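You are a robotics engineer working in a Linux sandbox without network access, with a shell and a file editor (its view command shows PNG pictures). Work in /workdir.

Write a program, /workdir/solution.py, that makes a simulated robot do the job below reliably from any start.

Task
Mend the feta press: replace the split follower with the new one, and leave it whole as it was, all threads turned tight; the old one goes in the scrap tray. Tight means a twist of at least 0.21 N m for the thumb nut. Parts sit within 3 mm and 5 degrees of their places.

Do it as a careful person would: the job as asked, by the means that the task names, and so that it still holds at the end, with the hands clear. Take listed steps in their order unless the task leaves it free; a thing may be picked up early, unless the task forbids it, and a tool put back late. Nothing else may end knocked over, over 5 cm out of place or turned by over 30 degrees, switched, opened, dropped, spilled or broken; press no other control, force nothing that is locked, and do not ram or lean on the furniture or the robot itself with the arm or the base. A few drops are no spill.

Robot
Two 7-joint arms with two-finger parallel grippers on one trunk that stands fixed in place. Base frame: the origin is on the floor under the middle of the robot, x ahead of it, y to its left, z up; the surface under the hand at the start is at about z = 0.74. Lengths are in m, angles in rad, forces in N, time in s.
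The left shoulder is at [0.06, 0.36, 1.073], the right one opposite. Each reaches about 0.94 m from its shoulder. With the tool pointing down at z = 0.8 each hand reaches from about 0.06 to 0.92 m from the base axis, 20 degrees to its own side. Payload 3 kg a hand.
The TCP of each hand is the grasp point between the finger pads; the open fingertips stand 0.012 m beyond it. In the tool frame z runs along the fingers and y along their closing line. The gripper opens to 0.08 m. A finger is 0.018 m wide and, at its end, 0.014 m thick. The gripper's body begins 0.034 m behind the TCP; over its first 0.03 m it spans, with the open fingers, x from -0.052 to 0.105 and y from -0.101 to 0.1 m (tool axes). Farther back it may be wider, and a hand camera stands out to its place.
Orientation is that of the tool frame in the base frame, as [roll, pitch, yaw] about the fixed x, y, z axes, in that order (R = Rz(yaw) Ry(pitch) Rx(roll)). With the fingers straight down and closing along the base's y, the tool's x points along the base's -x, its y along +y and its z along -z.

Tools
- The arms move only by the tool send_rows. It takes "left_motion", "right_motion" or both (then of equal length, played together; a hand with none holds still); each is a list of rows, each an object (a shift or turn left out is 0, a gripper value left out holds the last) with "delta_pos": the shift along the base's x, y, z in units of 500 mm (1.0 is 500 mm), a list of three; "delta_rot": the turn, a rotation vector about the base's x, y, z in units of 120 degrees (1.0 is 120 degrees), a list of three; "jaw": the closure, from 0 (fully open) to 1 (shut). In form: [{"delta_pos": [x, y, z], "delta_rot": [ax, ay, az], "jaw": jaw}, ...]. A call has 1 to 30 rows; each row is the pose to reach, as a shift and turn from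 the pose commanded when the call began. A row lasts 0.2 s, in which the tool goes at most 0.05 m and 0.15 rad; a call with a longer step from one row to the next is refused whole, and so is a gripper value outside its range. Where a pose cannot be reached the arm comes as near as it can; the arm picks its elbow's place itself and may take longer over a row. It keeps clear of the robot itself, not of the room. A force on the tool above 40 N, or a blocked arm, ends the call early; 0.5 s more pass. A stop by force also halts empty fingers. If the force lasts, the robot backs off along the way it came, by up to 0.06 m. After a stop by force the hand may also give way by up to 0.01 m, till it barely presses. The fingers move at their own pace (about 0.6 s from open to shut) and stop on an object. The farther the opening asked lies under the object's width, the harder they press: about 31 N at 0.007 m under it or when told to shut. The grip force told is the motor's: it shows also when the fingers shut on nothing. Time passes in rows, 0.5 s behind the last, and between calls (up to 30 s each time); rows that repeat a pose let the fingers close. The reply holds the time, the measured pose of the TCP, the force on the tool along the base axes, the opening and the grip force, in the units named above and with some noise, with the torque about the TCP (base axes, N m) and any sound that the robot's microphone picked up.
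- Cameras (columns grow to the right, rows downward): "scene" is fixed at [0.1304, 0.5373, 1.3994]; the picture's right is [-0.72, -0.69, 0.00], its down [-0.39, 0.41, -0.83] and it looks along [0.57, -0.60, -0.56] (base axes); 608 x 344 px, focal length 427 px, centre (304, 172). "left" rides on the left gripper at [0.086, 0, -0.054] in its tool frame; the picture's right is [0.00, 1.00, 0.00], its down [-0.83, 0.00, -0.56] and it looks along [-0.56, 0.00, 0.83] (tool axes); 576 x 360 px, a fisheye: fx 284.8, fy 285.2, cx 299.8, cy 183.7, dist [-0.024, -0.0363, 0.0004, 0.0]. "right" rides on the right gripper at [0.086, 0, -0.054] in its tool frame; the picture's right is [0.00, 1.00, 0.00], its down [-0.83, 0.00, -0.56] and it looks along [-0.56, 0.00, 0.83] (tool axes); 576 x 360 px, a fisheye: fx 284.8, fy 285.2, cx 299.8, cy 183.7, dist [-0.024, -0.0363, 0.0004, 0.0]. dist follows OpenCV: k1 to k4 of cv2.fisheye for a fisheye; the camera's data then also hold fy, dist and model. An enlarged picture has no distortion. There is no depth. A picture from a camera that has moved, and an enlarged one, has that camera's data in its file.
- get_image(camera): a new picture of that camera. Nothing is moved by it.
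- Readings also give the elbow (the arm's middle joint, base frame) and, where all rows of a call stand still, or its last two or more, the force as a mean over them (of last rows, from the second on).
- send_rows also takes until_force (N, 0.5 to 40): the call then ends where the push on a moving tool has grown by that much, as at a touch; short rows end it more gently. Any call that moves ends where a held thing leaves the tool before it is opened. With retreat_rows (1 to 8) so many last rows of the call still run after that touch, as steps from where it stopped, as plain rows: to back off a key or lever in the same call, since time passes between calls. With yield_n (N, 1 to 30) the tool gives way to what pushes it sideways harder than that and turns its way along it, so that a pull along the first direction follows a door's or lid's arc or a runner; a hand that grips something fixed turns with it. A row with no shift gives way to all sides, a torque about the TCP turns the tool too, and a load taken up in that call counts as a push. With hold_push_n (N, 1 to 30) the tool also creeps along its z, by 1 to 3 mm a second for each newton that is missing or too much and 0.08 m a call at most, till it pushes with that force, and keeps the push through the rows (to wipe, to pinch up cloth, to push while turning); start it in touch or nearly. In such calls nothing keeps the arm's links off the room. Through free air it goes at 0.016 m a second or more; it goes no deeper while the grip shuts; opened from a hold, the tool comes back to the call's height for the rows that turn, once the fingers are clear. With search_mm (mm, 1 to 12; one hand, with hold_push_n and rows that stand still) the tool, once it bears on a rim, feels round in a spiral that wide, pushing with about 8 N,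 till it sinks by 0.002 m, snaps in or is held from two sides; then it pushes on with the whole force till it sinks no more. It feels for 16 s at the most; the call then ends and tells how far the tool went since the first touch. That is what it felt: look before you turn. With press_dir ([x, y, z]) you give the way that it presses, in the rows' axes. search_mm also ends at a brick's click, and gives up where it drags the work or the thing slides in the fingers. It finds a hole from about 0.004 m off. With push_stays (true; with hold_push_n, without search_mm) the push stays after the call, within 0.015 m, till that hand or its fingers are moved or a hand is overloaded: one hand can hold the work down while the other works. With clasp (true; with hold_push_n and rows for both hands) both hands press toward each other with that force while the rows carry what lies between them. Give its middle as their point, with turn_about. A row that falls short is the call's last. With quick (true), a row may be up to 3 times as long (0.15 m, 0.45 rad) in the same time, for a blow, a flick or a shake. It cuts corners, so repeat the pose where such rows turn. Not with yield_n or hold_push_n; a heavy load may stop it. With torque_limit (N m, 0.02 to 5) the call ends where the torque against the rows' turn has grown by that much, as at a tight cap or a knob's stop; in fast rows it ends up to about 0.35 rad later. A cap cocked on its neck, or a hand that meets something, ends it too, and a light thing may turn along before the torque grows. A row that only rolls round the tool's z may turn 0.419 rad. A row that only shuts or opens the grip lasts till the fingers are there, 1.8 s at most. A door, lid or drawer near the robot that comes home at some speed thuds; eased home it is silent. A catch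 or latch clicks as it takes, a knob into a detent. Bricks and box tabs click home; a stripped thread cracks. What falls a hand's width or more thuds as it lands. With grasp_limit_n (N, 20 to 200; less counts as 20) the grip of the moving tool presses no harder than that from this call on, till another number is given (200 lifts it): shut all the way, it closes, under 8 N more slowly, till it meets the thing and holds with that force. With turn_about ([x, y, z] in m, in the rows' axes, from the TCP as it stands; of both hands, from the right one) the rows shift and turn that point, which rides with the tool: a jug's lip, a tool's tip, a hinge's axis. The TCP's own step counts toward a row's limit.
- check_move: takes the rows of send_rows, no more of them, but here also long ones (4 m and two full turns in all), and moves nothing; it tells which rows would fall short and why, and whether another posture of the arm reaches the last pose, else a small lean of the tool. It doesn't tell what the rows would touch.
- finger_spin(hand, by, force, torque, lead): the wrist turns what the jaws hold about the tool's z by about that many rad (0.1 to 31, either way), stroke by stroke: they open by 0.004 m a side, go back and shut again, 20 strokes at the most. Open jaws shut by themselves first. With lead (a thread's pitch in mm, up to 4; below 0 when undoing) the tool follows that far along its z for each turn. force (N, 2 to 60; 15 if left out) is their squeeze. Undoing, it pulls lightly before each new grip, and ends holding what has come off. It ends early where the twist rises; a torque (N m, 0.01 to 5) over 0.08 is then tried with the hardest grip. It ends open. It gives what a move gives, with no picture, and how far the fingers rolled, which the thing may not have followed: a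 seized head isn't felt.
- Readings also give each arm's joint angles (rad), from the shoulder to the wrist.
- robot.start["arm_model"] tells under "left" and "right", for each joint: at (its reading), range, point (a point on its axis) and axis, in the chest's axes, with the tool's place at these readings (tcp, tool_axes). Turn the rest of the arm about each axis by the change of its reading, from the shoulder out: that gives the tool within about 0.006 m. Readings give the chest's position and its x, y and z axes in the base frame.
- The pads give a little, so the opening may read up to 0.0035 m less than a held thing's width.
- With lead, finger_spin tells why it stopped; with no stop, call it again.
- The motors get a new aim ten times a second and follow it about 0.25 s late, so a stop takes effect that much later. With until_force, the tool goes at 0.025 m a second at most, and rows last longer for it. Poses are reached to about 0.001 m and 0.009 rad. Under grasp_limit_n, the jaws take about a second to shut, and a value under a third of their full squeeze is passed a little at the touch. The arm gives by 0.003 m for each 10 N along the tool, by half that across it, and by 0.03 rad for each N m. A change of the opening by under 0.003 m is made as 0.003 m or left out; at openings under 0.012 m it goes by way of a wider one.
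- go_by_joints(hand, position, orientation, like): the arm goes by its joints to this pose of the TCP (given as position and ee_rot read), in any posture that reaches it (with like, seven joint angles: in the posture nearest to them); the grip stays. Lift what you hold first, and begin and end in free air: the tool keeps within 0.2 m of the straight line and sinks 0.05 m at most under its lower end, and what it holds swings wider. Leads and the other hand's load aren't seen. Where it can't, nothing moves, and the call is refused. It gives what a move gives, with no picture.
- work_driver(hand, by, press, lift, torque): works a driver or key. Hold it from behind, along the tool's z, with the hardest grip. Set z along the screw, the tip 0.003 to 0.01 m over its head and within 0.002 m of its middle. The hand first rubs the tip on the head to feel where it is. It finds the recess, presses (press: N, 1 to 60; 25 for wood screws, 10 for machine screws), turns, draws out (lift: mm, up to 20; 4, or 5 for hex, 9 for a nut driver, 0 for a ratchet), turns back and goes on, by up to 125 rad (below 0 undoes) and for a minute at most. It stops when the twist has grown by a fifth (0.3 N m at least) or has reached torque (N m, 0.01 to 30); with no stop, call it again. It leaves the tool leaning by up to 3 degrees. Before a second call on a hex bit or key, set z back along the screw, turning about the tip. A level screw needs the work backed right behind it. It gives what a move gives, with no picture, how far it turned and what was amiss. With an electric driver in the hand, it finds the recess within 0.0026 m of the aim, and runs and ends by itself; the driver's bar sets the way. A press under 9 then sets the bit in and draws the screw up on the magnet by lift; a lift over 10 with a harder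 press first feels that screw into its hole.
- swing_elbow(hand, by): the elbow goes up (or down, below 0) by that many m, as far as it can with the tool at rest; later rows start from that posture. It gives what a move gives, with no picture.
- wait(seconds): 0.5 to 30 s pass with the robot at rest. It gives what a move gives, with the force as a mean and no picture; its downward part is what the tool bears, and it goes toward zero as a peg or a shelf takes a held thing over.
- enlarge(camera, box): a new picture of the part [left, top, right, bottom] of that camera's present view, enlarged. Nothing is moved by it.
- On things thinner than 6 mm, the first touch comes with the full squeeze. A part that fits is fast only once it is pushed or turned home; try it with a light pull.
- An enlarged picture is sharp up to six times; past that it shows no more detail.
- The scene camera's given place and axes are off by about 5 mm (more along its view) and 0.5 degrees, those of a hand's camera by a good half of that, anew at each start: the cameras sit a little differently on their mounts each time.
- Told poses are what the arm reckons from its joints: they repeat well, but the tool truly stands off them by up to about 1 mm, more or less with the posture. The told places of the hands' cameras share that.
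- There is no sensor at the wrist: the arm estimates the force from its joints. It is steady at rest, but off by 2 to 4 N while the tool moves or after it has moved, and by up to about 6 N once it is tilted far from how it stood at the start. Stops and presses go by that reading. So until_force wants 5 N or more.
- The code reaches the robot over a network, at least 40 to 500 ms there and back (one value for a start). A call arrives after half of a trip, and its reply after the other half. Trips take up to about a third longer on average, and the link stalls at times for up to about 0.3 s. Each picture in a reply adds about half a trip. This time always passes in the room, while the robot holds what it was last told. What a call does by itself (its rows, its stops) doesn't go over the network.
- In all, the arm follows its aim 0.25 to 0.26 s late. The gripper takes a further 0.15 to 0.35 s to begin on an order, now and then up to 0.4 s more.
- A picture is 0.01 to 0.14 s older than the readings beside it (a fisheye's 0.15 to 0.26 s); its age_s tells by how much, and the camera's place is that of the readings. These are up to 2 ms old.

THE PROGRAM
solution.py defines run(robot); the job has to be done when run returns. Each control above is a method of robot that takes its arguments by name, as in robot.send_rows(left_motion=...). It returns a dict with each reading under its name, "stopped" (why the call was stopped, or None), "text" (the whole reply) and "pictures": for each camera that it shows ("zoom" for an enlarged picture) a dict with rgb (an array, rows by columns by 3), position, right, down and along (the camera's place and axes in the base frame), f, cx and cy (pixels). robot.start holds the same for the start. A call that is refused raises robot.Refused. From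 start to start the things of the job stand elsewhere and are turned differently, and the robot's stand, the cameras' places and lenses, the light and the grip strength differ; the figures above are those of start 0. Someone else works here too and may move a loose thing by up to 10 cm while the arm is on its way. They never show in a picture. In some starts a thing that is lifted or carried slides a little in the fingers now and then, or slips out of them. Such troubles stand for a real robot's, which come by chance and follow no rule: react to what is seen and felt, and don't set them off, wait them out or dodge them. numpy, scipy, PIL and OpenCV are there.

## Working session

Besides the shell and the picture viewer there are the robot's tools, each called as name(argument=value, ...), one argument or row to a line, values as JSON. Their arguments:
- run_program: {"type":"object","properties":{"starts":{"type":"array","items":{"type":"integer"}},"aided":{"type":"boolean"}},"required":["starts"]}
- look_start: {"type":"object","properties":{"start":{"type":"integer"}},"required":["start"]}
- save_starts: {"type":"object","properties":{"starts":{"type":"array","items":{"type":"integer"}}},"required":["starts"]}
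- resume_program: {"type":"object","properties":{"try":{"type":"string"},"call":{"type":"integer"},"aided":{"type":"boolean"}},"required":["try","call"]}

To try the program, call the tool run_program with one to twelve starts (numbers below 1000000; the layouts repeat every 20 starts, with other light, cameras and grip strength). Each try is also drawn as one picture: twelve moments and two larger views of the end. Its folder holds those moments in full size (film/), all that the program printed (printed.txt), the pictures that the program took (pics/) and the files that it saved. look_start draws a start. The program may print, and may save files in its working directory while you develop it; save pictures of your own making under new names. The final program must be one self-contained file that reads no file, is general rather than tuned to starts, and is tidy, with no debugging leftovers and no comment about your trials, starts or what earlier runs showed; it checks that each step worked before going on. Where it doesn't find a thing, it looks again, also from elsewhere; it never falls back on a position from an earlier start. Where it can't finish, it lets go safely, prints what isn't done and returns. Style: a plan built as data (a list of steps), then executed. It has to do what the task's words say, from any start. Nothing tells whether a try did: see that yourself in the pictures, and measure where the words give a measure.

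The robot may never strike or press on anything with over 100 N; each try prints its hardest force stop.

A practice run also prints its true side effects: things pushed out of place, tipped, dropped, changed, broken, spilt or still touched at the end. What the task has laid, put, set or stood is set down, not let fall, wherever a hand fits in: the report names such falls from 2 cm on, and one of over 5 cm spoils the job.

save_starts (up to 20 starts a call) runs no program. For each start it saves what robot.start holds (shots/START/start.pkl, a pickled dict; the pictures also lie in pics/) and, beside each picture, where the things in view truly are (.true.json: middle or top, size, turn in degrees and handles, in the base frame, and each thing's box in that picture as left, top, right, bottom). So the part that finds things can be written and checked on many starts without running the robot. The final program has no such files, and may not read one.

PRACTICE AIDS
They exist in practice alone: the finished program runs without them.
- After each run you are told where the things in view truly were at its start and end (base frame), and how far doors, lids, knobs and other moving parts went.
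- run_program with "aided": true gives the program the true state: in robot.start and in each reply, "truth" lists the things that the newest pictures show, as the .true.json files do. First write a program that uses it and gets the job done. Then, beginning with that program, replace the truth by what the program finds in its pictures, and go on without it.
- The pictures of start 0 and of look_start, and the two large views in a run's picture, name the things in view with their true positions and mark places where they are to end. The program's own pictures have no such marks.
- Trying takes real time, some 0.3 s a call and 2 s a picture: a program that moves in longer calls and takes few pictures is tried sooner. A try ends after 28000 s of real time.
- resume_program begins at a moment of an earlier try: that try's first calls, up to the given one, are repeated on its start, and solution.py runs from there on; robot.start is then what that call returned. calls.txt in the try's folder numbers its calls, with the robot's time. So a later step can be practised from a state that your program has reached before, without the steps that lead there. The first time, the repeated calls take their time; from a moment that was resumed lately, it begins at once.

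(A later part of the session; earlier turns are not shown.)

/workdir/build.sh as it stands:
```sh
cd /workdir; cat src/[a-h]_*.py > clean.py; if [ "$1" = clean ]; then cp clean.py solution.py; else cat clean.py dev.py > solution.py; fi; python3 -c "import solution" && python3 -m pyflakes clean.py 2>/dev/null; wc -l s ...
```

```bash
cd /workdir && cat src/b_shapes.py src/d_vision.py src/f_scene.py
```

```text
# ---------------------------------------------------------------- models of the things

@dataclass
class Solid:
    """An upright cylinder (half is its radius) or box (half is a pair), in m; hollow if it has a wall."""
    centre: np.ndarray
    half: object
    z0: float
    z1: float
    drawn: bool = True
    wall: float = 0.0

    def blocks(self, points, eye, slack):
        """Which of the points this solid hides from the eye."""
        start = points - [*self.centre, 0.0]
        ray = eye - points
        ray = np.where(np.abs(ray) < 1e-9, 1e-9, ray)
        spans = [np.array([self.z0 + slack - start[:, 2], self.z1 - slack - start[:, 2]]) / ray[:, 2]]
        if np.isscalar(self.half):
            a = (ray[:, :2] ** 2).sum(1)
            b = (ray[:, :2] * start[:, :2]).sum(1)
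            c = (start[:, :2] ** 2).sum(1) - (self.half - slack) ** 2
            root = np.sqrt(np.maximum(b * b - a * c, 0))
            spans.append(np.array([-b - root, -b + root]) / a)
        else:
            for k in (0, 1):
                half = self.half[k] - slack
                spans.append(np.array([-half - start[:, k], half - start[:, k]]) / ray[:, k])
        enter = np.max([s.min(0) for s in spans], 0)
        leave = np.min([s.max(0) for s in spans], 0)
        hidden = np.minimum(leave, 1) > np.maximum(enter, 0)
        if self.wall:
            at_rim = points + ray * spans[0][1][:, None]
            hidden &= np.maximum(self.outside(points), self.outside(at_rim)) > -self.wall
        return hidden

    def outside(self, points):
        """Level distances of the points from the solid's footprint, below 0 inside it."""
        offset = np.abs(points[:, :2] - self.centre)
        return np.hypot(*offset.T) - self.half if np.isscalar(self.half) else (offset - self.half).max(1)

    def clearance(self, points):
        """How far the points pass beside the solid when they come down from above."""
        outside = self.outside(points[points[:, 2] < self.z1 + MM])
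        return (np.maximum(outside, -outside - self.wall) if self.wall else outside).min(initial=1.0)

    def edges(self, eye, step):
        """Points and tangents along the edges and, for a cylinder, its two flanks as the eye sees them."""
        x, y = self.centre
        if np.isscalar(self.half):
            lines = [circle(x, y, z, self.half, step) for z in (self.z0, self.z1)]
            bearing = np.arctan2(eye[1] - y, eye[0] - x)
            spread = np.arccos(min(1.0, self.half / max(gap(eye, self.centre), 1e-9)))
            feet = [(x + self.half * np.cos(a), y + self.half * np.sin(a))
                    for a in (bearing - spread, bearing + spread)]
        else:
            feet = [(x + i * self.half[0], y + j * self.half[1]) for i, j in ((1, 1), (1, -1), (-1, -1), (-1, 1))]
            lines = [segment((*feet[k - 1], z), (*feet[k], z), step) for k in range(4) for z in (self.z0, self.z1)]
        return lines + [segment((*foot, self.z0), (*foot, self.z1), step) for foot in feet]


def circle(x, y, z, radius, step):
    angles = np.linspace(0, 2 * np.pi, max(16, int(2 * np.pi * radius / step)), endpoint=False)
    cos, sin, zero = np.cos(angles), np.sin(angles), 0 * angles
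    return np.c_[x + radius * cos, y + radius * sin, z + zero], np.c_[-sin, cos, zero]


def segment(a, b, step):
    a, b = np.array(a), np.array(b)
    length = np.linalg.norm(b - a)
    count = max(1, int(length / step))
    share = (np.arange(count)[:, None] + 0.5) / count
    return a + share * (b - a), np.tile((b - a) / length, (count, 1))


def cylinder(radius, z0, z1, y=0.0, drawn=True, wall=0.0):
    return Solid(np.array([0.0, y]) * MM, radius * MM, z0 * MM, z1 * MM, drawn, wall * MM)


def box(length, width, z0, z1, y=0.0, wall=0.0):
    return Solid(np.array([0.0, y]) * MM, (length / 2 * MM, width / 2 * MM), z0 * MM, z1 * MM, True, wall * MM)


@dataclass
class Shape:
    """Solids, and rings (x, y, z, radius in mm) drawn on their faces; step is the outline's grain."""
    solids: list
    rings: list = field(default_factory=list)
    step: float = 1.5 * MM

    def outline(self, pose, eye, screens=(), coarse=1.0):
        """The edge points that the eye sees, with their tangents; screens are (shape, pose) in the way."""
        own_eye, step = pose.inverse()(eye), self.step * coarse
        lines = [line for solid in self.solids if solid.drawn for line in solid.edges(own_eye, step)]
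        lines += [circle(*(np.array(ring) * MM), step / 2) for ring in self.rings]
        points, tangents = (np.vstack(column) for column in zip(*lines))
        seen = ~self.hides(points, own_eye, 0.15 * MM)
        points, tangents = pose(points[seen]), tangents[seen] @ pose.R.T
        for shape, place in screens:
            seen = ~shape.hides(place.inverse()(points), place.inverse()(eye), 0.15 * MM)
            points, tangents = points[seen], tangents[seen]
        return points, tangents

    def hides(self, points, eye, slack):
        return np.any([solid.blocks(points, eye, slack) for solid in self.solids], 0)

    def depth(self, rotation):
        """How far the shape reaches below its origin when it is turned so."""
        return max(0.0, -self.outline(Pose(np.zeros(3), rotation), -UP, coarse=2.5)[0][:, 2].min())

    def solids_at(self, offset):
        return [replace(solid, centre=solid.centre + offset[:2], z0=solid.z0 + offset[2], z1=solid.z1 + offset[2])
                for solid in self.solids]


# ---------------------------------------------------------------- seeing

@dataclass
class Fit:
    """support: the share of the outline that lies on edges. all_round: the same, in its worst direction."""
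    pose: Pose
    support: float = 0.0
    all_round: float = 0.0

    def score(self):
        return self.support + self.all_round


def all_round(scores, normals):
    """The mean score of those outline points that face the way in which the scores are worst."""
    angles = np.arange(8) * np.pi / 8
    facing = (normals @ [np.cos(angles), np.sin(angles)]) ** 8
    return (scores @ facing / (facing.sum(0) + 0.02 * len(normals))).min(-1)


class View:
    """A picture with its camera; mount is the camera's shift and turn from where it is said to be."""

    def __init__(self, picture, mount=np.zeros(6)):
        self.picture = picture
        said = Pose(np.array(picture["position"]), np.array([picture[k] for k in ("right", "down", "along")]).T)
        self.camera = said * Pose(mount[:3], spin(mount[3:]))
        self.eye = self.camera.p
        self.slopes = {}

    def project(self, points):
        lens = self.picture
        x, y, z = np.moveaxis((points - self.eye) @ self.camera.R, -1, 0)
        if lens.get("model") == "fisheye":
            off_axis = np.maximum(np.hypot(x, y), 1e-9)
            angle = np.minimum(np.arctan2(off_axis, z), 1.4)
            scale = angle * (1 + np.polyval([*lens["dist"][::-1], 0], angle * angle)) / off_axis
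        else:
            scale = 1 / np.maximum(z, 1e-3)
        return np.stack([lens["cx"] + lens["f"] * x * scale, lens["cy"] + lens.get("fy", lens["f"]) * y * scale], -1)

    def pixel_size(self, point):
        own = self.camera.inverse()(point)
        return (np.linalg.norm(own) if self.picture.get("model") == "fisheye" else own[2]) / self.picture["f"]

    def inside(self, pixels, margin=3):
        height, width = self.picture["rgb"].shape[:2]
        return np.all((pixels > margin) & (pixels < [width - 1 - margin, height - 1 - margin]), -1)

    def edge_field(self, blur):
        """Per pixel: the colour gradient's structure tensor as (trace, xx - yy, 2 xy)."""
        blur = round(float(blur), 1)
        if blur not in self.slopes:
            lab = cv2.cvtColor(self.picture["rgb"].astype(np.float32) / 255, cv2.COLOR_RGB2Lab)
            lab = cv2.GaussianBlur(lab * np.float32([1.0, 1.5, 1.5]), (0, 0), blur)
            gx, gy = (cv2.Sobel(lab, cv2.CV_32F, i, 1 - i, scale=np.hypot(blur, 1.2) / 8) for i in (1, 0))
            xx, yy, xy = (gx * gx).sum(2), (gy * gy).sum(2), (gx * gy).sum(2)
            self.slopes[blur] = np.dstack([xx + yy, xx - yy, 2 * xy])
        return self.slopes[blur]

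    def sample(self, blur, pixels, normals):
        """Squared edge strength at the pixels: in all, and its excess along the normals over that across."""
        pixels = pixels.astype(np.float32)
        values = cv2.remap(self.edge_field(blur), pixels[..., 0], pixels[..., 1], cv2.INTER_LINEAR)
        nx, ny = normals[..., 0], normals[..., 1]
        return values[..., 0], values[..., 1] * (nx * nx - ny * ny) + values[..., 2] * 2 * nx * ny

    def warmth(self, shape, pose):
        """How much redder than blue the picture is within the shape's first solid."""
        solid = shape.solids[0]
        across = np.linspace(-0.6, 0.6, 5) * np.min(solid.half)
        pixels = self.project(pose(grid(across, across, np.linspace(solid.z0, solid.z1, 5)[1:-1])))
        colours = cv2.remap(self.picture["rgb"], pixels[None].astype(np.float32), None, cv2.INTER_NEAREST)[0] + 1.0
        return np.median((colours[:, 0] - colours[:, 2]) / colours.sum(1))

    def trace(self, points, tangents):
        pixels = self.project(points)
        along = self.project(points + 0.1 * MM * tangents) - pixels
        along /= np.maximum(np.linalg.norm(along, axis=-1, keepdims=True), 1e-9)
        return pixels, along[..., ::-1] * [1, -1]

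    def search(self, shape, guesses, reach, grain, screens=(), axes=np.eye(3)[:2], keep=3):
        """The best matches of the outline on a grid that reaches so far round each guess, along two axes."""
        reach = np.broadcast_to(reach, 2)
        cells = np.ceil(reach / 0.03).astype(int)
        halves = reach / cells
        shifts = grid(*(np.linspace(-half, half, 2 * int(np.ceil(half / grain)) + 1) for half in halves)) @ axes
        middles = grid(*((2 * np.arange(n) + 1 - n) * half for n, half in zip(cells, halves))) @ axes
        blur = max(1.0, round(0.6 * grain / self.pixel_size(guesses[0].p)))
        found = []
        for guess in guesses:
            whole = len(shape.outline(guess, self.eye, coarse=2.5)[0])
            for middle in middles:
                pose = guess.shifted(middle)
                points, tangents = shape.outline(pose, self.eye, screens, coarse=2.5)
                pixels, normals = self.trace(points, tangents)
                if self.inside(pixels).sum() < 0.25 * whole:
                    continue
                energy, excess = self.sample(blur, self.project(points + shifts[:, None]), normals)
                scores = excess / (energy + 4.0)
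                match = (scores.mean(1) + all_round(scores, normals)) * min(1.0, len(points) / (0.7 * whole))
                found.append((match.max(), pose.shifted(shifts[match.argmax()])))
        return [pose for _, pose in sorted(found, key=lambda item: -item[0])[:keep]]

    def refine(self, shape, pose, freedom, slack, screens=(), axes=np.eye(3)):
        """Draw the outline onto the nearest edges. freedom: how far shifts and turns along axes may go."""
        freedom = np.array(freedom, float)
        free = freedom > 0
        blur = 1.0 if self.picture.get("model") == "fisheye" else 1.5
        first = max(2.5, slack / self.pixel_size(pose.p))
        moved = np.zeros(free.sum())
        for reach in [*np.geomspace(first, 2.5, 5), 2.5]:
            points, tangents = shape.outline(pose, self.eye, screens)
            pixels, normals = self.trace(points, tangents)
            seen = self.inside(pixels)
            if seen.sum() < max(12, 0.4 * len(seen)):
                return Fit(pose)
            points, pixels, normals = points[seen], pixels[seen], normals[seen]
            offsets = np.linspace(-reach - 1, reach + 1, 8 * int(reach) + 9)
            energy, excess = self.sample(blur, pixels[:, None] + offsets[:, None] * normals[:, None], normals[:, None])
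            strength = np.sqrt(np.maximum(excess, 0))
            peaks = np.zeros(strength.shape)
            peaks[:, 1:-1] = (strength[:, 1:-1] >= strength[:, :-2]) & (strength[:, 1:-1] > strength[:, 2:])
            clear = peaks * np.maximum(excess, 0) / (energy + 2.0)
            best = (clear * strength ** 0.3 * np.exp(-0.5 * (offsets / reach) ** 2)).argmax(1)
            miss, trust = offsets[best], clear[np.arange(len(best)), best]
            moves = [np.tile(a, (len(points), 1)) for a in axes] + [np.cross(a, points - pose.p) for a in axes]
            slope = np.stack([((self.project(points + 1e-4 * m) - pixels) * normals).sum(1) / 1e-4
                              for m, used in zip(moves, free) if used], 1)
            stiff, step = 1 / freedom[free] ** 2, np.zeros(free.sum())
            for _ in range(5):
                weight = 0.1 * trust / (1 + ((miss - slope @ step) / (0.45 * reach)) ** 2) ** 2
                step = np.linalg.solve(slope.T @ (weight[:, None] * slope) + np.diag(stiff),
                                       slope.T @ (weight * miss) - stiff * moved)
            moved += step
            change = np.zeros(6)
            change[free] = step
            pose = Pose(pose.p + change[:3] @ axes, spin(change[3:] @ axes) @ pose.R)
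        on_edge = trust * (np.abs(miss - slope @ step) < 2.5)
        in_sight = len(points) / len(shape.outline(pose, self.eye)[0])
        return Fit(pose, on_edge.mean(), all_round(on_edge, normals) * min(1.0, in_sight / 0.7))


# ---------------------------------------------------------------- what is known of the things

TABLE = 0.74
SIDES = {"left": 1, "right": -1}
PLATE = 20 * MM
THREAD_LENGTH = 7 * MM
TOPPLED = 0.3
GOOD_FIT = 0.5
ROUND_FIT = 0.28
FLAT = [0.02, 0.02, 0, 0, 0, 0.2]
FREE = [0.01, 0.01, 0.004, 0.04, 0.04, 0.1]
FALLEN = [0.02, 0.02, 0.001, 0.04, 0.04, 0.3]
IN_HAND = [0.006, 0.002, 0.006, 0.01, 0.1, 0.02]


@dataclass(eq=False)
class Thing:
    """One thing of the job.

    seat: its place on the press's base. berth: how far to the press's left it is set aside.
    astray: it has fallen or toppled, and has not been stood up again.
    warmth: its colour when it was last measured.
    summit: for a nut, how high over its seat it was seen before it was screwed down.
    """
    name: str
    kind: Kind
    seat: np.ndarray = None
    seated: bool = False
    berth: float = 0.0
    pose: Pose = None
    astray: bool = False
    warmth: float = None
    summit: float = 0.0

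    @property
    def middle(self):
        return self.pose(self.kind.height / 2 * UP)

    def resembles(self, view, fit):
        """Is this match good enough, in outline and in colour, to be the thing lying somewhere unknown?"""
        return fit.all_round > ROUND_FIT and (
            self.warmth is None or abs(view.warmth(self.kind.shape, fit.pose) - self.warmth) < 0.11)


class Scene:
    def __init__(self):
        def part(name, kind, y, z, **more):
            return Thing(name, kind, np.array([0.0, y, z]) * MM, **{"seated": True, **more})

        self.board, self.base, self.tray = Thing("board", BOARD), Thing("press", BASE), Thing("scrap tray", TRAY)
        self.hoop = part("hoop", HOOP, 0, 20)
        self.studs = {name: part(f"{name} stud", STUD, side * STUD_SPAN, 158) for name, side in SIDES.items()}
        parts = [part("split follower", FOLLOWER, 0, 20, berth=0.3),
                 part("new follower", FOLLOWER, 0, 20, berth=-0.3, seated=False),
                 part("crossbar", BAR, 0, 110)]
        for name, side in SIDES.items():
            parts += [part(f"{name} spacer", SPACER, side * STUD_SPAN, 126, berth=side * 0.16),
                      part(f"{name} nut", NUT, side * STUD_SPAN, 146, berth=side * 0.24)]
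        self.parts = {thing.name: thing for thing in parts}

    @property
    def assembled(self):
        return [thing for thing in (self.hoop, *self.parts.values()) if thing.seated]

    @property
    def top(self):
        """The height that a hand or its load must clear to pass over the press."""
        return TABLE + BOARD.height + BASE.height + NUT.height

    def seat_of(self, thing):
        return self.base.pose * Pose(thing.seat)

    def landing_of(self, thing):
        """Where the part comes to rest when it is put on the press: a nut stays at the top of its thread."""
        return self.seat_of(thing).shifted(THREAD_LENGTH * (thing.kind is NUT) * UP)

    def sits(self, thing):
        """Does the part stand straight in its place on the press?"""
        miss = thing.pose.p - self.landing_of(thing).p
        return np.hypot(*miss[:2]) < 6 * MM and miss[2] < 2.5 * MM and thing.pose.tilt < 0.08

    def put(self, thing, pose):
        """Note where a thing is; the press and what sits on it go together."""
        if thing.seated and thing.kind in (STUD, NUT) and gap(pose.p, self.seat_of(thing).p) > 3 * MM:
            self.put(self.base, self.base.pose.shifted(at_height(pose.p - self.seat_of(thing).p, 0)))
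        if thing is self.base:
            pose = Pose(pose.p, turn(wrap(pose.yaw, np.pi)))
            for part in (*self.assembled, *self.studs.values()):
                height = pose(part.seat)[2] if part.pose is None else part.pose.p[2]
                part.pose = Pose(at_height(pose(part.seat), height), pose.R)
        thing.pose = pose

    def shape_of(self, thing):
        if thing is not self.base:
            return thing.kind.shape
        solids = [solid for part in self.assembled for solid in part.kind.shape.solids_at(part.seat)]
        return replace(BASE.shape, solids=BASE.shape.solids + solids)

    def others(self, thing):
        """Everything of known place that stands above the board, but for this thing."""
        own = [thing, *(self.assembled if thing is self.base else ())]
        return [other for other in (self.base, self.hoop, self.tray, *self.parts.values())
                if other.pose is not None and other not in own]

    def screens(self, arm, thing):
        if arm.held:
            arm.held.pose = arm.tool * arm.grip
        return [(hand_shape(arm.opening), arm.tool)] + [
            (other.kind.shape, other.pose) for other in self.others(thing) if other is not self.tray]

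    def clearance(self, points, thing):
        return min(solid.clearance(other.pose.inverse()(points))
                   for other in (self.board, *self.others(thing)) for solid in other.kind.shape.solids)

    def floor(self, point, thing):
        """The height on which a loose thing rests at this point."""
        if thing is self.board:
            return TABLE
        for ground, thickness in ((self.base, PLATE), (self.tray, 4 * MM), (self.board, BOARD.height)):
            if ground.pose is not None and ground is not thing and (ground is self.board or thing.seat is not None):
                if ground.kind.shape.solids[0].outside(ground.pose.inverse()(point[None]))[0] < 0:
                    return ground.pose.p[2] + thickness
        return TABLE

    def grounded(self, thing, pose, eye):
        """The pose slid along the line of sight until the thing stands on something."""
        ray = pose(thing.kind.height / 2 * UP) - eye
        lowest = pose.p[2] - thing.kind.shape.depth(pose.R)
        return pose.shifted(ray * (self.floor(pose.p, thing) - lowest) / ray[2])

    def seek(self, arm, thing, centre, reach, yaw=0.0, spread=np.pi):
        """Search a wide picture round the centre, and check the likely places in an enlarged one."""
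        view, kind = arm.look(), thing.kind
        shape, screens = self.shape_of(thing), self.screens(arm, thing)
        size = max(np.max(solid.half) for solid in shape.solids)
        spread = min(spread, kind.period / 2)
        yaws = yaw + np.linspace(-spread, spread, 2 * int(np.ceil(spread * size / (2.5 * kind.grain))) + 1)
        rotations = [turn(angle) for angle in yaws] + kind.attitudes() * thing.astray
        levels = [TABLE + BOARD.height / 2] + [TABLE + BOARD.height + PLATE] * thing.astray
        guesses = [kind.resting(at_height(centre, level), rotation) for level in levels for rotation in rotations]
        fits = [view.refine(shape, self.grounded(thing, pose, view.eye), FLAT, 1.5 * kind.grain, screens)
                for pose in view.search(shape, guesses, reach, kind.grain, screens, keep=6 + 54 * thing.astray)]
        tried = [other.pose.p for other in self.others(thing) if thing.name in self.parts and other.name in self.parts]
        for fit in sorted(fits, key=Fit.score, reverse=True):
            likely = thing.resembles(view, fit) if thing.astray else fit.support > GOOD_FIT
            if likely and all(gap(fit.pose.p, point) > 0.02 for point in tried):
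                tried.append(fit.pose.p)
                if (self.identify if thing.astray else self.gauge)(arm, thing, fit.pose):
                    return True
        return False

    def measure(self, arm, thing, guesses, freedom, reach, axes=np.eye(3), plane=(0, 1)):
        """Fit the thing in an enlarged picture, within reach of the guesses. Returns view and fit, or None."""
        shape, screens = self.shape_of(thing), self.screens(arm, thing)
        view = arm.look_closely(shape.outline(guesses[0], arm.tool(arm.camera.p), coarse=2.5)[0], reach + 2 * MM)
        if view is None:
            return None
        grain = min(0.7 * shape.step, 2 * MM)
        likely = view.search(shape, guesses, reach, grain, screens, axes[list(plane)], keep=2 + len(guesses) // 2)
        fits = [view.refine(shape, pose, freedom, 2 * grain, screens, axes) for pose in likely]
        fit = max(fits, key=Fit.score, default=None)
        return (view, fit) if fit and fit.support > GOOD_FIT else None

    def gauge(self, arm, thing, guess=None, reach=0.012):
        """Measure a standing thing near where it is thought to be, and note its pose."""
        guess = guess or thing.pose
        level = turn(guess.yaw) if guess.tilt < TOPPLED else guess.R
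        guesses = [Pose(guess.p, turn(skew) @ level) for skew in ([0, -0.04, 0.04] if thing.kind.period else [0])]
        loose = thing.name in self.parts and not (thing.seated and thing.kind is FOLLOWER)
        seen = self.measure(arm, thing, guesses, FREE if loose else FLAT, reach)
        if seen is None:
            return False
        self.put(thing, seen[1].pose)
        if loose and not thing.astray:
            thing.warmth = seen[0].warmth(thing.kind.shape, thing.pose)
        return True

    def identify(self, arm, thing, guess):
        """Measure a fallen thing, whichever way up it may lie, and note its pose."""
        middle = guess(thing.kind.height / 2 * UP)
        ground = at_height(middle, self.floor(middle, thing))
        rotations = [turn(guess.yaw), *thing.kind.attitudes()]
        seen = self.measure(arm, thing, [thing.kind.resting(ground, rotation) for rotation in rotations], FALLEN, 0.015)
        if seen is None or not thing.resembles(*seen):
            return False
        self.put(thing, seen[1].pose)
        return True

    def gauge_held(self, arm):
        """Measure how the held thing sits between the fingers."""
        tool = arm.tool
        for leans, reach in (([0], 0.004), ([0, -0.1, 0.1, -0.2, 0.2, -0.35, 0.35], 0.015)):
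            guesses = [tool * Pose(np.zeros(3), spin([0, lean, 0])) * arm.grip for lean in leans]
            seen = self.measure(arm, arm.held, guesses, IN_HAND, reach, tool.R.T, (0, 2))
            if seen:
                arm.held.pose, arm.grip = seen[1].pose, tool.inverse() * seen[1].pose
                return True
        return False
```

```bash
cd /workdir && cat fake.py; awk 'length>120' clean.py | head
```

```text
"kinematic stand-in to catch logic errors"
import sys,pickle,numpy as np,time
import clean as S
from clean import *
st=pickle.load(open('shots/0/start.pkl','rb'))
_sd=Job.set_down; View.warmth=lambda *a:0.0
def trial(bx,by,px,py,yaw,slip=None):
    base=Pose(np.array([px,py,.749]),turn(yaw))
    W={'board':Pose(np.array([bx,by,.74])),'press':base,'scrap tray':Pose(np.array([bx+.04,by+.26,.749]))}
    sc=Scene(); sc.board.pose=W['board']; sc.base.pose=base; sc.tray.pose=W['scrap tray']
    for t in [sc.hoop,*sc.studs.values(),*sc.parts.values()]: W[t.name]=base*Pose(t.seat)
    W['new follower']=Pose(np.array([bx,by-.2,.749]))
    slip=list(slip or [])
    class R:
        Refused=type('R',(Exception,),{}); start=st; t=0; calls=0; pics=0
        tool={h:Pose(np.array(st[h+'_position']),Rotation.from_euler('xyz',st[h+'_ee_rot']).as_matrix()) for h in SIDES}
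        j7={'left':.27,'right':.3}; w={'left':.08,'right':.08}; held={'left':None,'right':None}; tz=0; fz=0
        def rep(s,stop=None):
            o={'stopped':stop,'time':s.t}
            for h in SIDES: o.update({h+'_position':s.tool[h].p.copy(),h+'_ee_rot':Rotation.from_matrix(s.tool[h].R).as_euler('xyz'),h+'_grip_width':s.w[h],h+'_joint angles':[0]*6+[s.j7[h]],h+'_wrist_torque':[0,0,s.tz],h+'_force':[0,0,s.fz]})
            return o
        def wait(s,seconds): s.t+=seconds; return s.rep()
        def send_rows(s,until_force=None,torque_limit=None,grasp_limit_n=None,**kw):
            (k,rows),=kw.items(); h=k[:-7]; T0=s.tool[h]; assert 1<=len(rows)<=30,len(rows); s.t+=.8; s.calls+=1
            for r in rows:
                s.t+=.2
                if 'jaw' in r:
                    n=s.held[h]
                    if n and W[n].tilt>.1:
                        t=sc.parts[n]; a=W[n].R[:,2]; tip=0 if W[n].tilt<.74 else np.pi/2 if W[n].tilt<1.97 else np.pi
                        print('  let go at tilt %.0f -> %.0f'%(np.degrees(W[n].tilt),np.degrees(tip)))
                        W[n]=t.kind.resting(at_height(W[n].p,sc.floor(W[n].p,t)),turn(np.arctan2(a[1],a[0]))@spin([0,tip,0]))
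                    s.t+=.5; s.w[h]=.08*(1-r['jaw']); s.held[h]=None; s.tz=0
                    if r['jaw']==1:
                        for n,t in sc.parts.items():
                            if np.linalg.norm(W[n](t.kind.grip*UP)-s.tool[h].p)<(.004 if W[n].tilt<.1 and s.tool[h].tilt>3 else .016): s.held[h]=n; s.g=s.tool[h].inverse()*W[n]; s.w[h]=t.kind.height if abs(s.g.R[1,2])>.7 else t.kind.width
                T=Pose(T0.p+np.array(r.get('delta_pos',[0,0,0]))*.5,spin(np.array(r.get('delta_rot',[0,0,0]))*np.radians(120))@T0.R)
                d=rotvec(T.R@s.tool[h].R.T); dp=T.p-s.tool[h].p
                assert np.linalg.norm(dp)<=.05 and np.linalg.norm(d)<=(.419 if np.hypot(*dp[:2])<1e-4 else .15),(dp,d)
                assert gap(T.p,[.06,.36*SIDES[h]])<.79,(h,T.p)
                assert T(hand_points(s.w[h]))[:,2].min()>.7365,('table',T(hand_points(s.w[h]))[:,2].min())
                n=s.held[h]
                if n:
                    P=T*s.g; t=sc.parts[n]; seat=(base*Pose(t.seat)).p; s.fz=0
                    if t.kind is NUT and gap(P.p,seat)<.003 and abs(d[2])>.02 and P.p[2]<seat[2]+.012:
                        z=W[n].p[2]+d[2]*PITCH/2/np.pi; W[n]=Pose(at_height(seat,np.clip(z,seat[2],seat[2]+.007))); s.g=T.inverse()*W[n]
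                        if z<seat[2]:
                            s.tz=.5; s.w[h]+=.0005
                            if torque_limit: return s.rep('torque')
                    elif t.kind is NUT and gap(P.p,seat)<.003 and W[n].p[2]<seat[2]+.00699: s.fz=-10*(P.p[2]>W[n].p[2]+.002)
                    else:
                        fl=seat[2]+.007*(t.kind is NUT) if gap(P.p,seat)<.003 else sc.floor(P.p,t) if P.p[2]<.8 else 0
                        low=P.p[2]-t.kind.shape.depth(P.R)
                        if low<fl-.0015 and dp[2]<0: s.tool[h]=T.shifted((fl-low)*UP); W[n]=s.tool[h]*s.g; return s.rep('force')
                        W[n]=P
                        if slip and slip[0][0]==n and P.p[2]>.93 and np.hypot(*dp[:2])>.01:
                            _,off,a,tip=slip.pop(0); p=base([*off,0]); W[n]=t.kind.resting(at_height(p,sc.floor(p,t)),turn(a)@spin([0,tip,0])); s.held[h]=None; s.w[h]=0; s.tool[h]=T; return s.rep('left')
                s.j7[h]+=d[2]*SIDES[h]; assert -3.6<s.j7[h]<2.05,s.j7
                s.tool[h]=T
            return s.rep()
    rob=R()
    def measure(s,arm,thing,guesses,*a,**k):
        rob.t+=.5; rob.pics+=1; s.screens(arm,thing)
        cam=arm.tool*arm.camera
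        return (View({**arm.lens,'position':cam.p,**dict(zip(('right','down','along'),cam.R.T))},arm.mount),Fit(W[thing.name],.9,.9)) if min(np.linalg.norm(W[thing.name].p-g.p) for g in guesses)<.02 else None
    def seek(s,arm,thing,*a,**k): s.put(thing,W[thing.name]); return True
    Scene.measure=measure; Scene.seek=seek
    def sd2(s,arm,place):
        print(arm.hand[0],arm.held.name[:9],np.round(place.p[:2],2).tolist(),'y%.1f l%.1f>y%.1f'%(arm.yaw,np.pi-arm.aim.tilt,s.best_yaw(arm,place)),end='; '); _sd(s,arm,place)
    Job.set_down=sd2; t0=time.time()
    run(rob); print('t',round(rob.t),'calls',rob.calls,'pics',rob.pics,'cpu %.0f'%(time.time()-t0),[float(np.round(np.linalg.norm(W[n].p-(base*Pose(t.seat)).p)*1000,1)) for n,t in sc.parts.items()])
if __name__=='__main__':
    trial(.648,-.005,.638,-.045,-.17); trial(.571,.09,.6,.16,.2,[('left nut',(-.1,.15),1,np.pi),('right spacer',(-.15,-.1),.3,np.pi/2)])
    trial(.584,-.148,.575,-.124,.3,[('left nut',(-.05,.075),1,0),('right nut',(-.085,0),0,0),('crossbar',(-.2,0),1,0),('new follower',(-.15,-.2),2,np.pi/2)])
    trial(.677,-.02,.69,.03,-.4,[('left nut',(0.0,.13),1,np.pi),('right nut',(.09,-.06),2,np.pi/2)]); trial(.59,.069,.55,.136,-.4)
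```

```bash
cd /workdir && sh build.sh && timeout 550 python3 fake.py 2>&1 | tail -40
```

```text
1513 solution.py
l left nut [0.46, 0.2] y-0.1 l0.0>y0.0; r right nut [0.46, -0.28] y0.1 l0.0>y-0.0; r right spa [0.47, -0.2] y-0.0 l0.0>y-0.0; l left spac [0.47, 0.12] y0.0 l0.0>y0.0; r crossbar [0.46, -0.04] y1.4 l0.0>y1.6; l split fol [0.69, 0.26] y0.0 l0.0>y0.0; The press has its new follower and is tight again; the split one is in the scrap tray.
t 1028 calls 476 pics 141 cpu 11 [304.6, 0.0, 0.0, 0.0, 0.0, 0.0, 0.0]
l left nut [0.39, 0.4] y-0.1 l0.0>y0.0; Trouble: the left nut has slipped from the left hand
l left nut [0.39, 0.4] y3.1 l1.0>y0.0;   let go at tilt 100 -> 90
Trouble: the left nut is not yet seen to stand upright
l left nut [0.39, 0.4] y0.0 l0.5>y0.0;   let go at tilt 36 -> 0
Trouble: the left nut is not yet seen to stand upright
l left nut [0.39, 0.4] y0.0 l0.0>y0.0; l right nut [0.39, -0.08] y0.0 l0.0>y0.0; l right spa [0.39, 0.0] y0.0 l0.0>y0.0; Trouble: the right spacer has slipped from the left hand
l right spa [0.39, 0.0] y0.3 l0.5>y0.0;   let go at tilt 36 -> 0
Trouble: the right spacer is not yet seen to stand upright
l right spa [0.39, 0.0] y0.0 l0.0>y0.0; l left spac [0.39, 0.32] y0.0 l0.0>y0.0; l crossbar [0.39, 0.16] y-1.4 l0.0>y-1.6; l split fol [0.61, 0.35] y0.0 l0.0>y0.3; The press has its new follower and is tight again; the split one is in the scrap tray.
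t 1177 calls 542 pics 166 cpu 16 [191.0, 0.0, 0.0, 0.0, 0.0, 0.0, 0.0]
r left nut [0.4, 0.12] y0.1 l0.0>y-0.0; Trouble: the left nut has slipped from the right hand
r left nut [0.4, 0.12] y-3.0 l0.9>y2.4;   let go at tilt 9 -> 0
r right nut [0.4, -0.36] y2.3 l0.0>y-0.0; Trouble: the right nut has slipped from the right hand
r right nut [0.4, -0.36] y0.3 l0.4>y-0.0; r right spa [0.4, -0.28] y-0.0 l0.0>y-0.0; r left spac [0.4, 0.04] y-0.0 l0.0>y-0.0; r crossbar [0.4, -0.12] y1.9 l0.0>y1.6; Trouble: the crossbar has slipped from the right hand
r crossbar [0.4, -0.12] y-0.6 l0.0>y1.6; l split fol [0.62, 0.11] y0.0 l0.0>y0.0; Trouble: the new follower has slipped from the right hand
r new follo [0.35, -0.44] y2.0 l1.1>y-0.0; The press has its new follower and is tight again; the split one is in the scrap tray.
t 1189 calls 539 pics 165 cpu 17 [241.6, 0.0, 0.0, 0.0, 0.0, 0.0, 0.0]
l left nut [0.49, 0.27] y-0.1 l0.0>y0.0; Trouble: the left nut has slipped from the left hand
l left nut [0.49, 0.27] y-2.1 l0.4>y-2.1;   let go at tilt 108 -> 90
Trouble: the left nut is not yet seen to stand upright
l left nut [0.49, 0.27] y1.0 l0.5>y0.0;   let go at tilt 36 -> 0
Trouble: the left nut is not yet seen to stand upright
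l left nut [0.49, 0.27] y0.0 l0.0>y0.0; r right nut [0.49, -0.21] y0.1 l0.0>y-0.0; Trouble: the right nut has slipped from the right hand
r right nut [0.49, -0.21] y2.0 l0.0>y-0.0;   let go at tilt 64 -> 90
Trouble: the right nut is not yet seen to stand upright
r right nut [0.49, -0.21] y-0.0 l0.5>y-0.0;   let go at tilt 36 -> 0
Trouble: the right nut is not yet seen to stand upright
r right nut [0.49, -0.21] y-0.0 l0.0>y-0.0; r right spa [0.5, -0.13] y-0.0 l0.0>y-0.0; l left spac [0.5, 0.19] y0.0 l0.0>y0.0; l crossbar [0.49, 0.03] y-2.0 l0.0>y-1.6; l split fol [0.72, 0.24] y0.0 l0.0>y0.0; The press has its new follower and is tight again; the split one is in the scrap tray.
t 1374 calls 604 pics 175 cpu 28 [212.3, 0.0, 0.0, 0.0, 0.0, 0.0, 0.0]
l left nut [0.4, 0.38] y-0.1 l0.0>y0.0; l right nut [0.4, -0.1] y-0.1 l0.0>y0.0; l right spa [0.41, -0.02] y0.0 l0.0>y0.0; l left spac [0.41, 0.3] y0.0 l0.0>y0.0; l crossbar [0.38, 0.14] y-2.0 l0.0>y-1.6; l split fol [0.63, 0.33] y0.0 l0.0>y0.0; The press has its new follower and is tight again; the split one is in the scrap tray.
t 1000 calls 469 pics 141 cpu 10 [209.5, 0.0, 0.0, 0.0, 0.0, 0.0, 0.0]
```

run_program(
  starts=[41],
  aided=false,
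)

```text
start 41: the program ran to its end; ended at 1246 s after 767 calls; force stops 0; side effects: none; picture: runs/015_start41/film.png
truly, at the start (base frame, m): press base middle [0.55, 0.136, 0.828], turned -89.0 degrees; cheese hoop middle [0.55, 0.136, 0.799], turned -89.0 degrees; new follower middle [0.574, -0.155, 0.794], turned -120.0 degrees; crossbar middle [0.55, 0.136, 0.867], turned -89.0 degrees; nylon spacer middle [0.549, 0.211, 0.885], turned -89.0 degrees; nylon spacer middle [0.551, 0.061, 0.885], turned -89.0 degrees; thumb nut middle [0.549, 0.211, 0.903], turned -89.0 degrees; thumb nut middle [0.551, 0.061, 0.903], turned -89.0 degrees; split follower middle [0.55, 0.136, 0.814], turned -89.0 degrees; feta scrap top [0.632, 0.324, 0.753], turned -90.0 degrees
truly, at the end (base frame, m): press base middle [0.571, 0.127, 0.828], turned -111.0 degrees; cheese hoop middle [0.571, 0.126, 0.799], turned -111.0 degrees; new follower middle [0.57, 0.127, 0.814], turned 174.0 degrees; crossbar middle [0.571, 0.127, 0.867], turned -111.0 degrees; nylon spacer middle [0.598, 0.197, 0.884], turned -90.0 degrees; nylon spacer middle [0.543, 0.057, 0.885], turned -105.0 degrees; thumb nut middle [0.598, 0.197, 0.902], turned 80.0 degrees; thumb nut middle [0.544, 0.057, 0.903], turned 65.0 degrees; split follower middle [0.63, 0.323, 0.798], turned -44.0 degrees; feta scrap top [0.632, 0.323, 0.753], turned -90.0 degrees; red t-shirt middle [0.668, -0.415, 0.772], its own corners (two of the hem, then the upper outer ends) [[0.589, -0.42, 0.741], [0.661, -0.411, 0.741], [0.718, -0.514, 0.741], [0.613, -0.339, 0.741]], the middle of its top edge [0.752, -0.438, 0.745], 20% lying open; scrap tray middle [0.632, 0.323, 0.761], turned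 -90.0 degrees
wring 0.57
wring 0.63
wring 0.73
wring 0.74
The press has its new follower and is tight again; the split one is in the scrap tray.
```

```bash
cd /workdir && ls runs/015_start41 | head -20; grep -n "STEP\|TROUBLE\|HEARD\|WRING\|STOP" runs/015_start41/log.txt | cut -c1-220 | head -80
```

```text
001_l_seek_board.jpg
001_l_seek_board.pkl
002_l_board.jpg
003_l_seek_press.jpg
003_l_seek_press.pkl
004_l_press.jpg
005_l_seek_scrap_tray.jpg
005_l_seek_scrap_tray.pkl
006_l_scrap_tray.jpg
007_r_seek_new_follower.jpg
007_r_seek_new_follower.pkl
008_r_new_follower.jpg
009_r_right_nut.jpg
010_r_right_nut.jpg
011_r_right_nut.jpg
012_r_right_nut.jpg
013_r_right_nut.jpg
014_r_right_nut.jpg
015_r_right_nut.jpg
016_r_right_nut.jpg
1:   0.0 STEP survey
12:   4.6 STEP calibrate right
34:  61.4 STEP calibrate left
55:  96.2 STEP take_off left nut
138: 251.6   #136 l n7  [393.6, 376.3, 755.3] y-0.00 e [0.0, 0.0, 0.0] F [0.5, -1.8, 2.0] Tz 0.06 w30.6 j7 0.24 STOP stopped in row 7 (left hand): the force on the tool changed by as much as was asked; the commanded pose
142: 254.7 STEP take_off right nut
235: 426.6 STEP take_off right spacer
256: 458.9 STEP take_off left spacer
277: 490.5 STEP take_off crossbar
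298: 524.8 STEP scrap split follower
323: 562.4 STEP put_on new follower
352: 612.8 STEP put_on crossbar
378: 657.8 STEP put_on left spacer
400: 693.6 STEP put_on right spacer
422: 727.7 STEP run_down right nut 0.0
493: 858.8 STEP run_down left nut 0.0012
514: 894.4   #505 l n10  [550.6, 207.5, 917.2] y0.00 e [0.0, 0.0, 0.0] F [0.7, -1.2, 2.1] Tz 0.15 w29.1 j7 0.05 STOP stopped in row 9 (left hand): the force on the tool changed by as much as was asked; the commanded pose
570: 998.3 STEP tighten left nut
623:1060.5  WRING 0.00 []
670:1112.2  WRING 0.00 []
698:1147.7  WRING 0.57 []
713:1168.1  WRING 0.63 []
715:1170.1 STEP tighten right nut
753:1217.5  WRING 0.73 []
769:1238.9  WRING 0.74 []
771:1240.9 STEP withdraw
```

View /workdir/runs/015_start41/film.png

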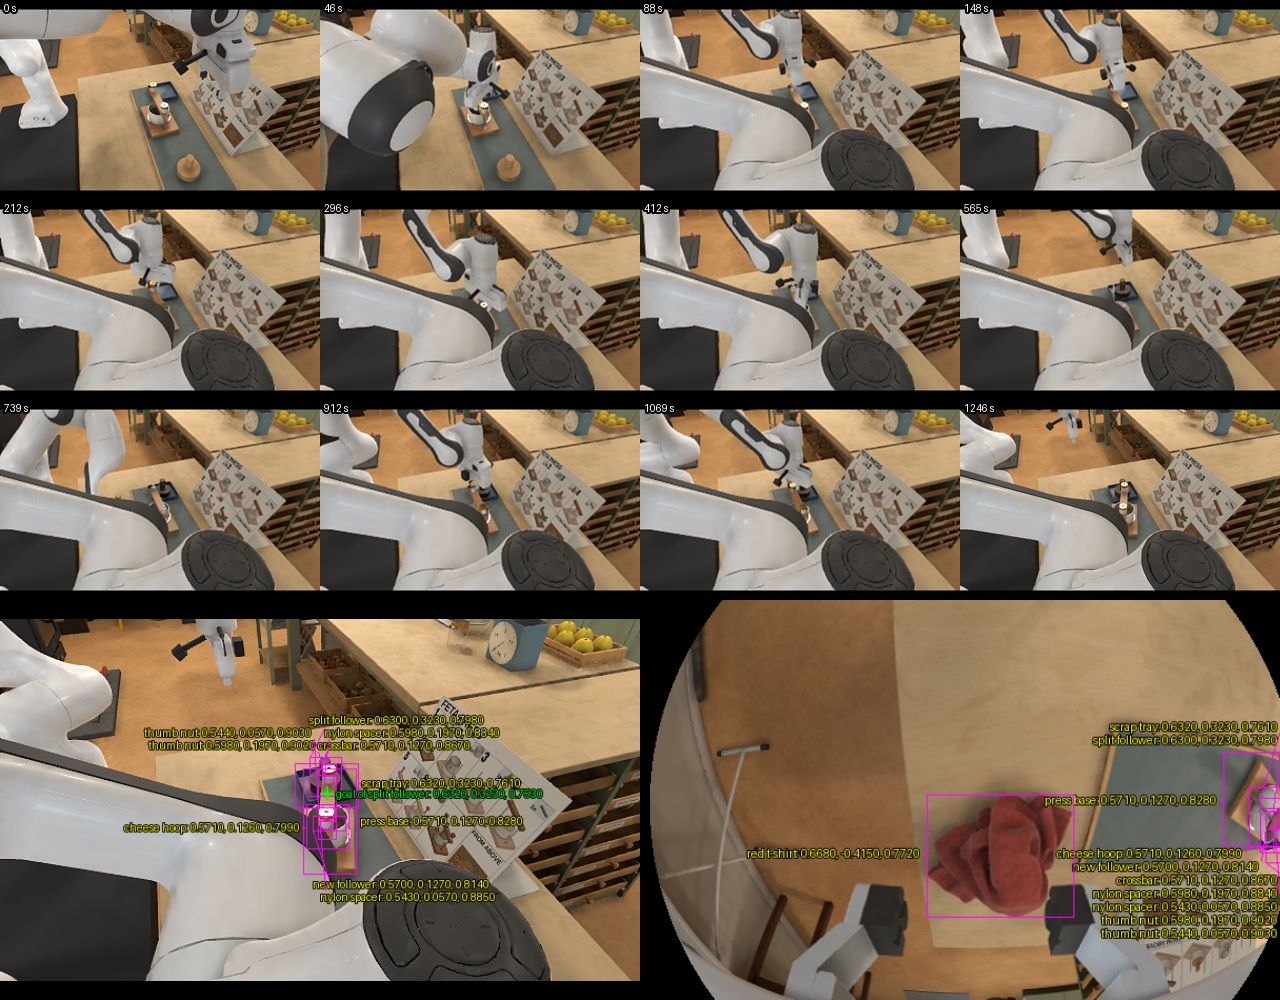

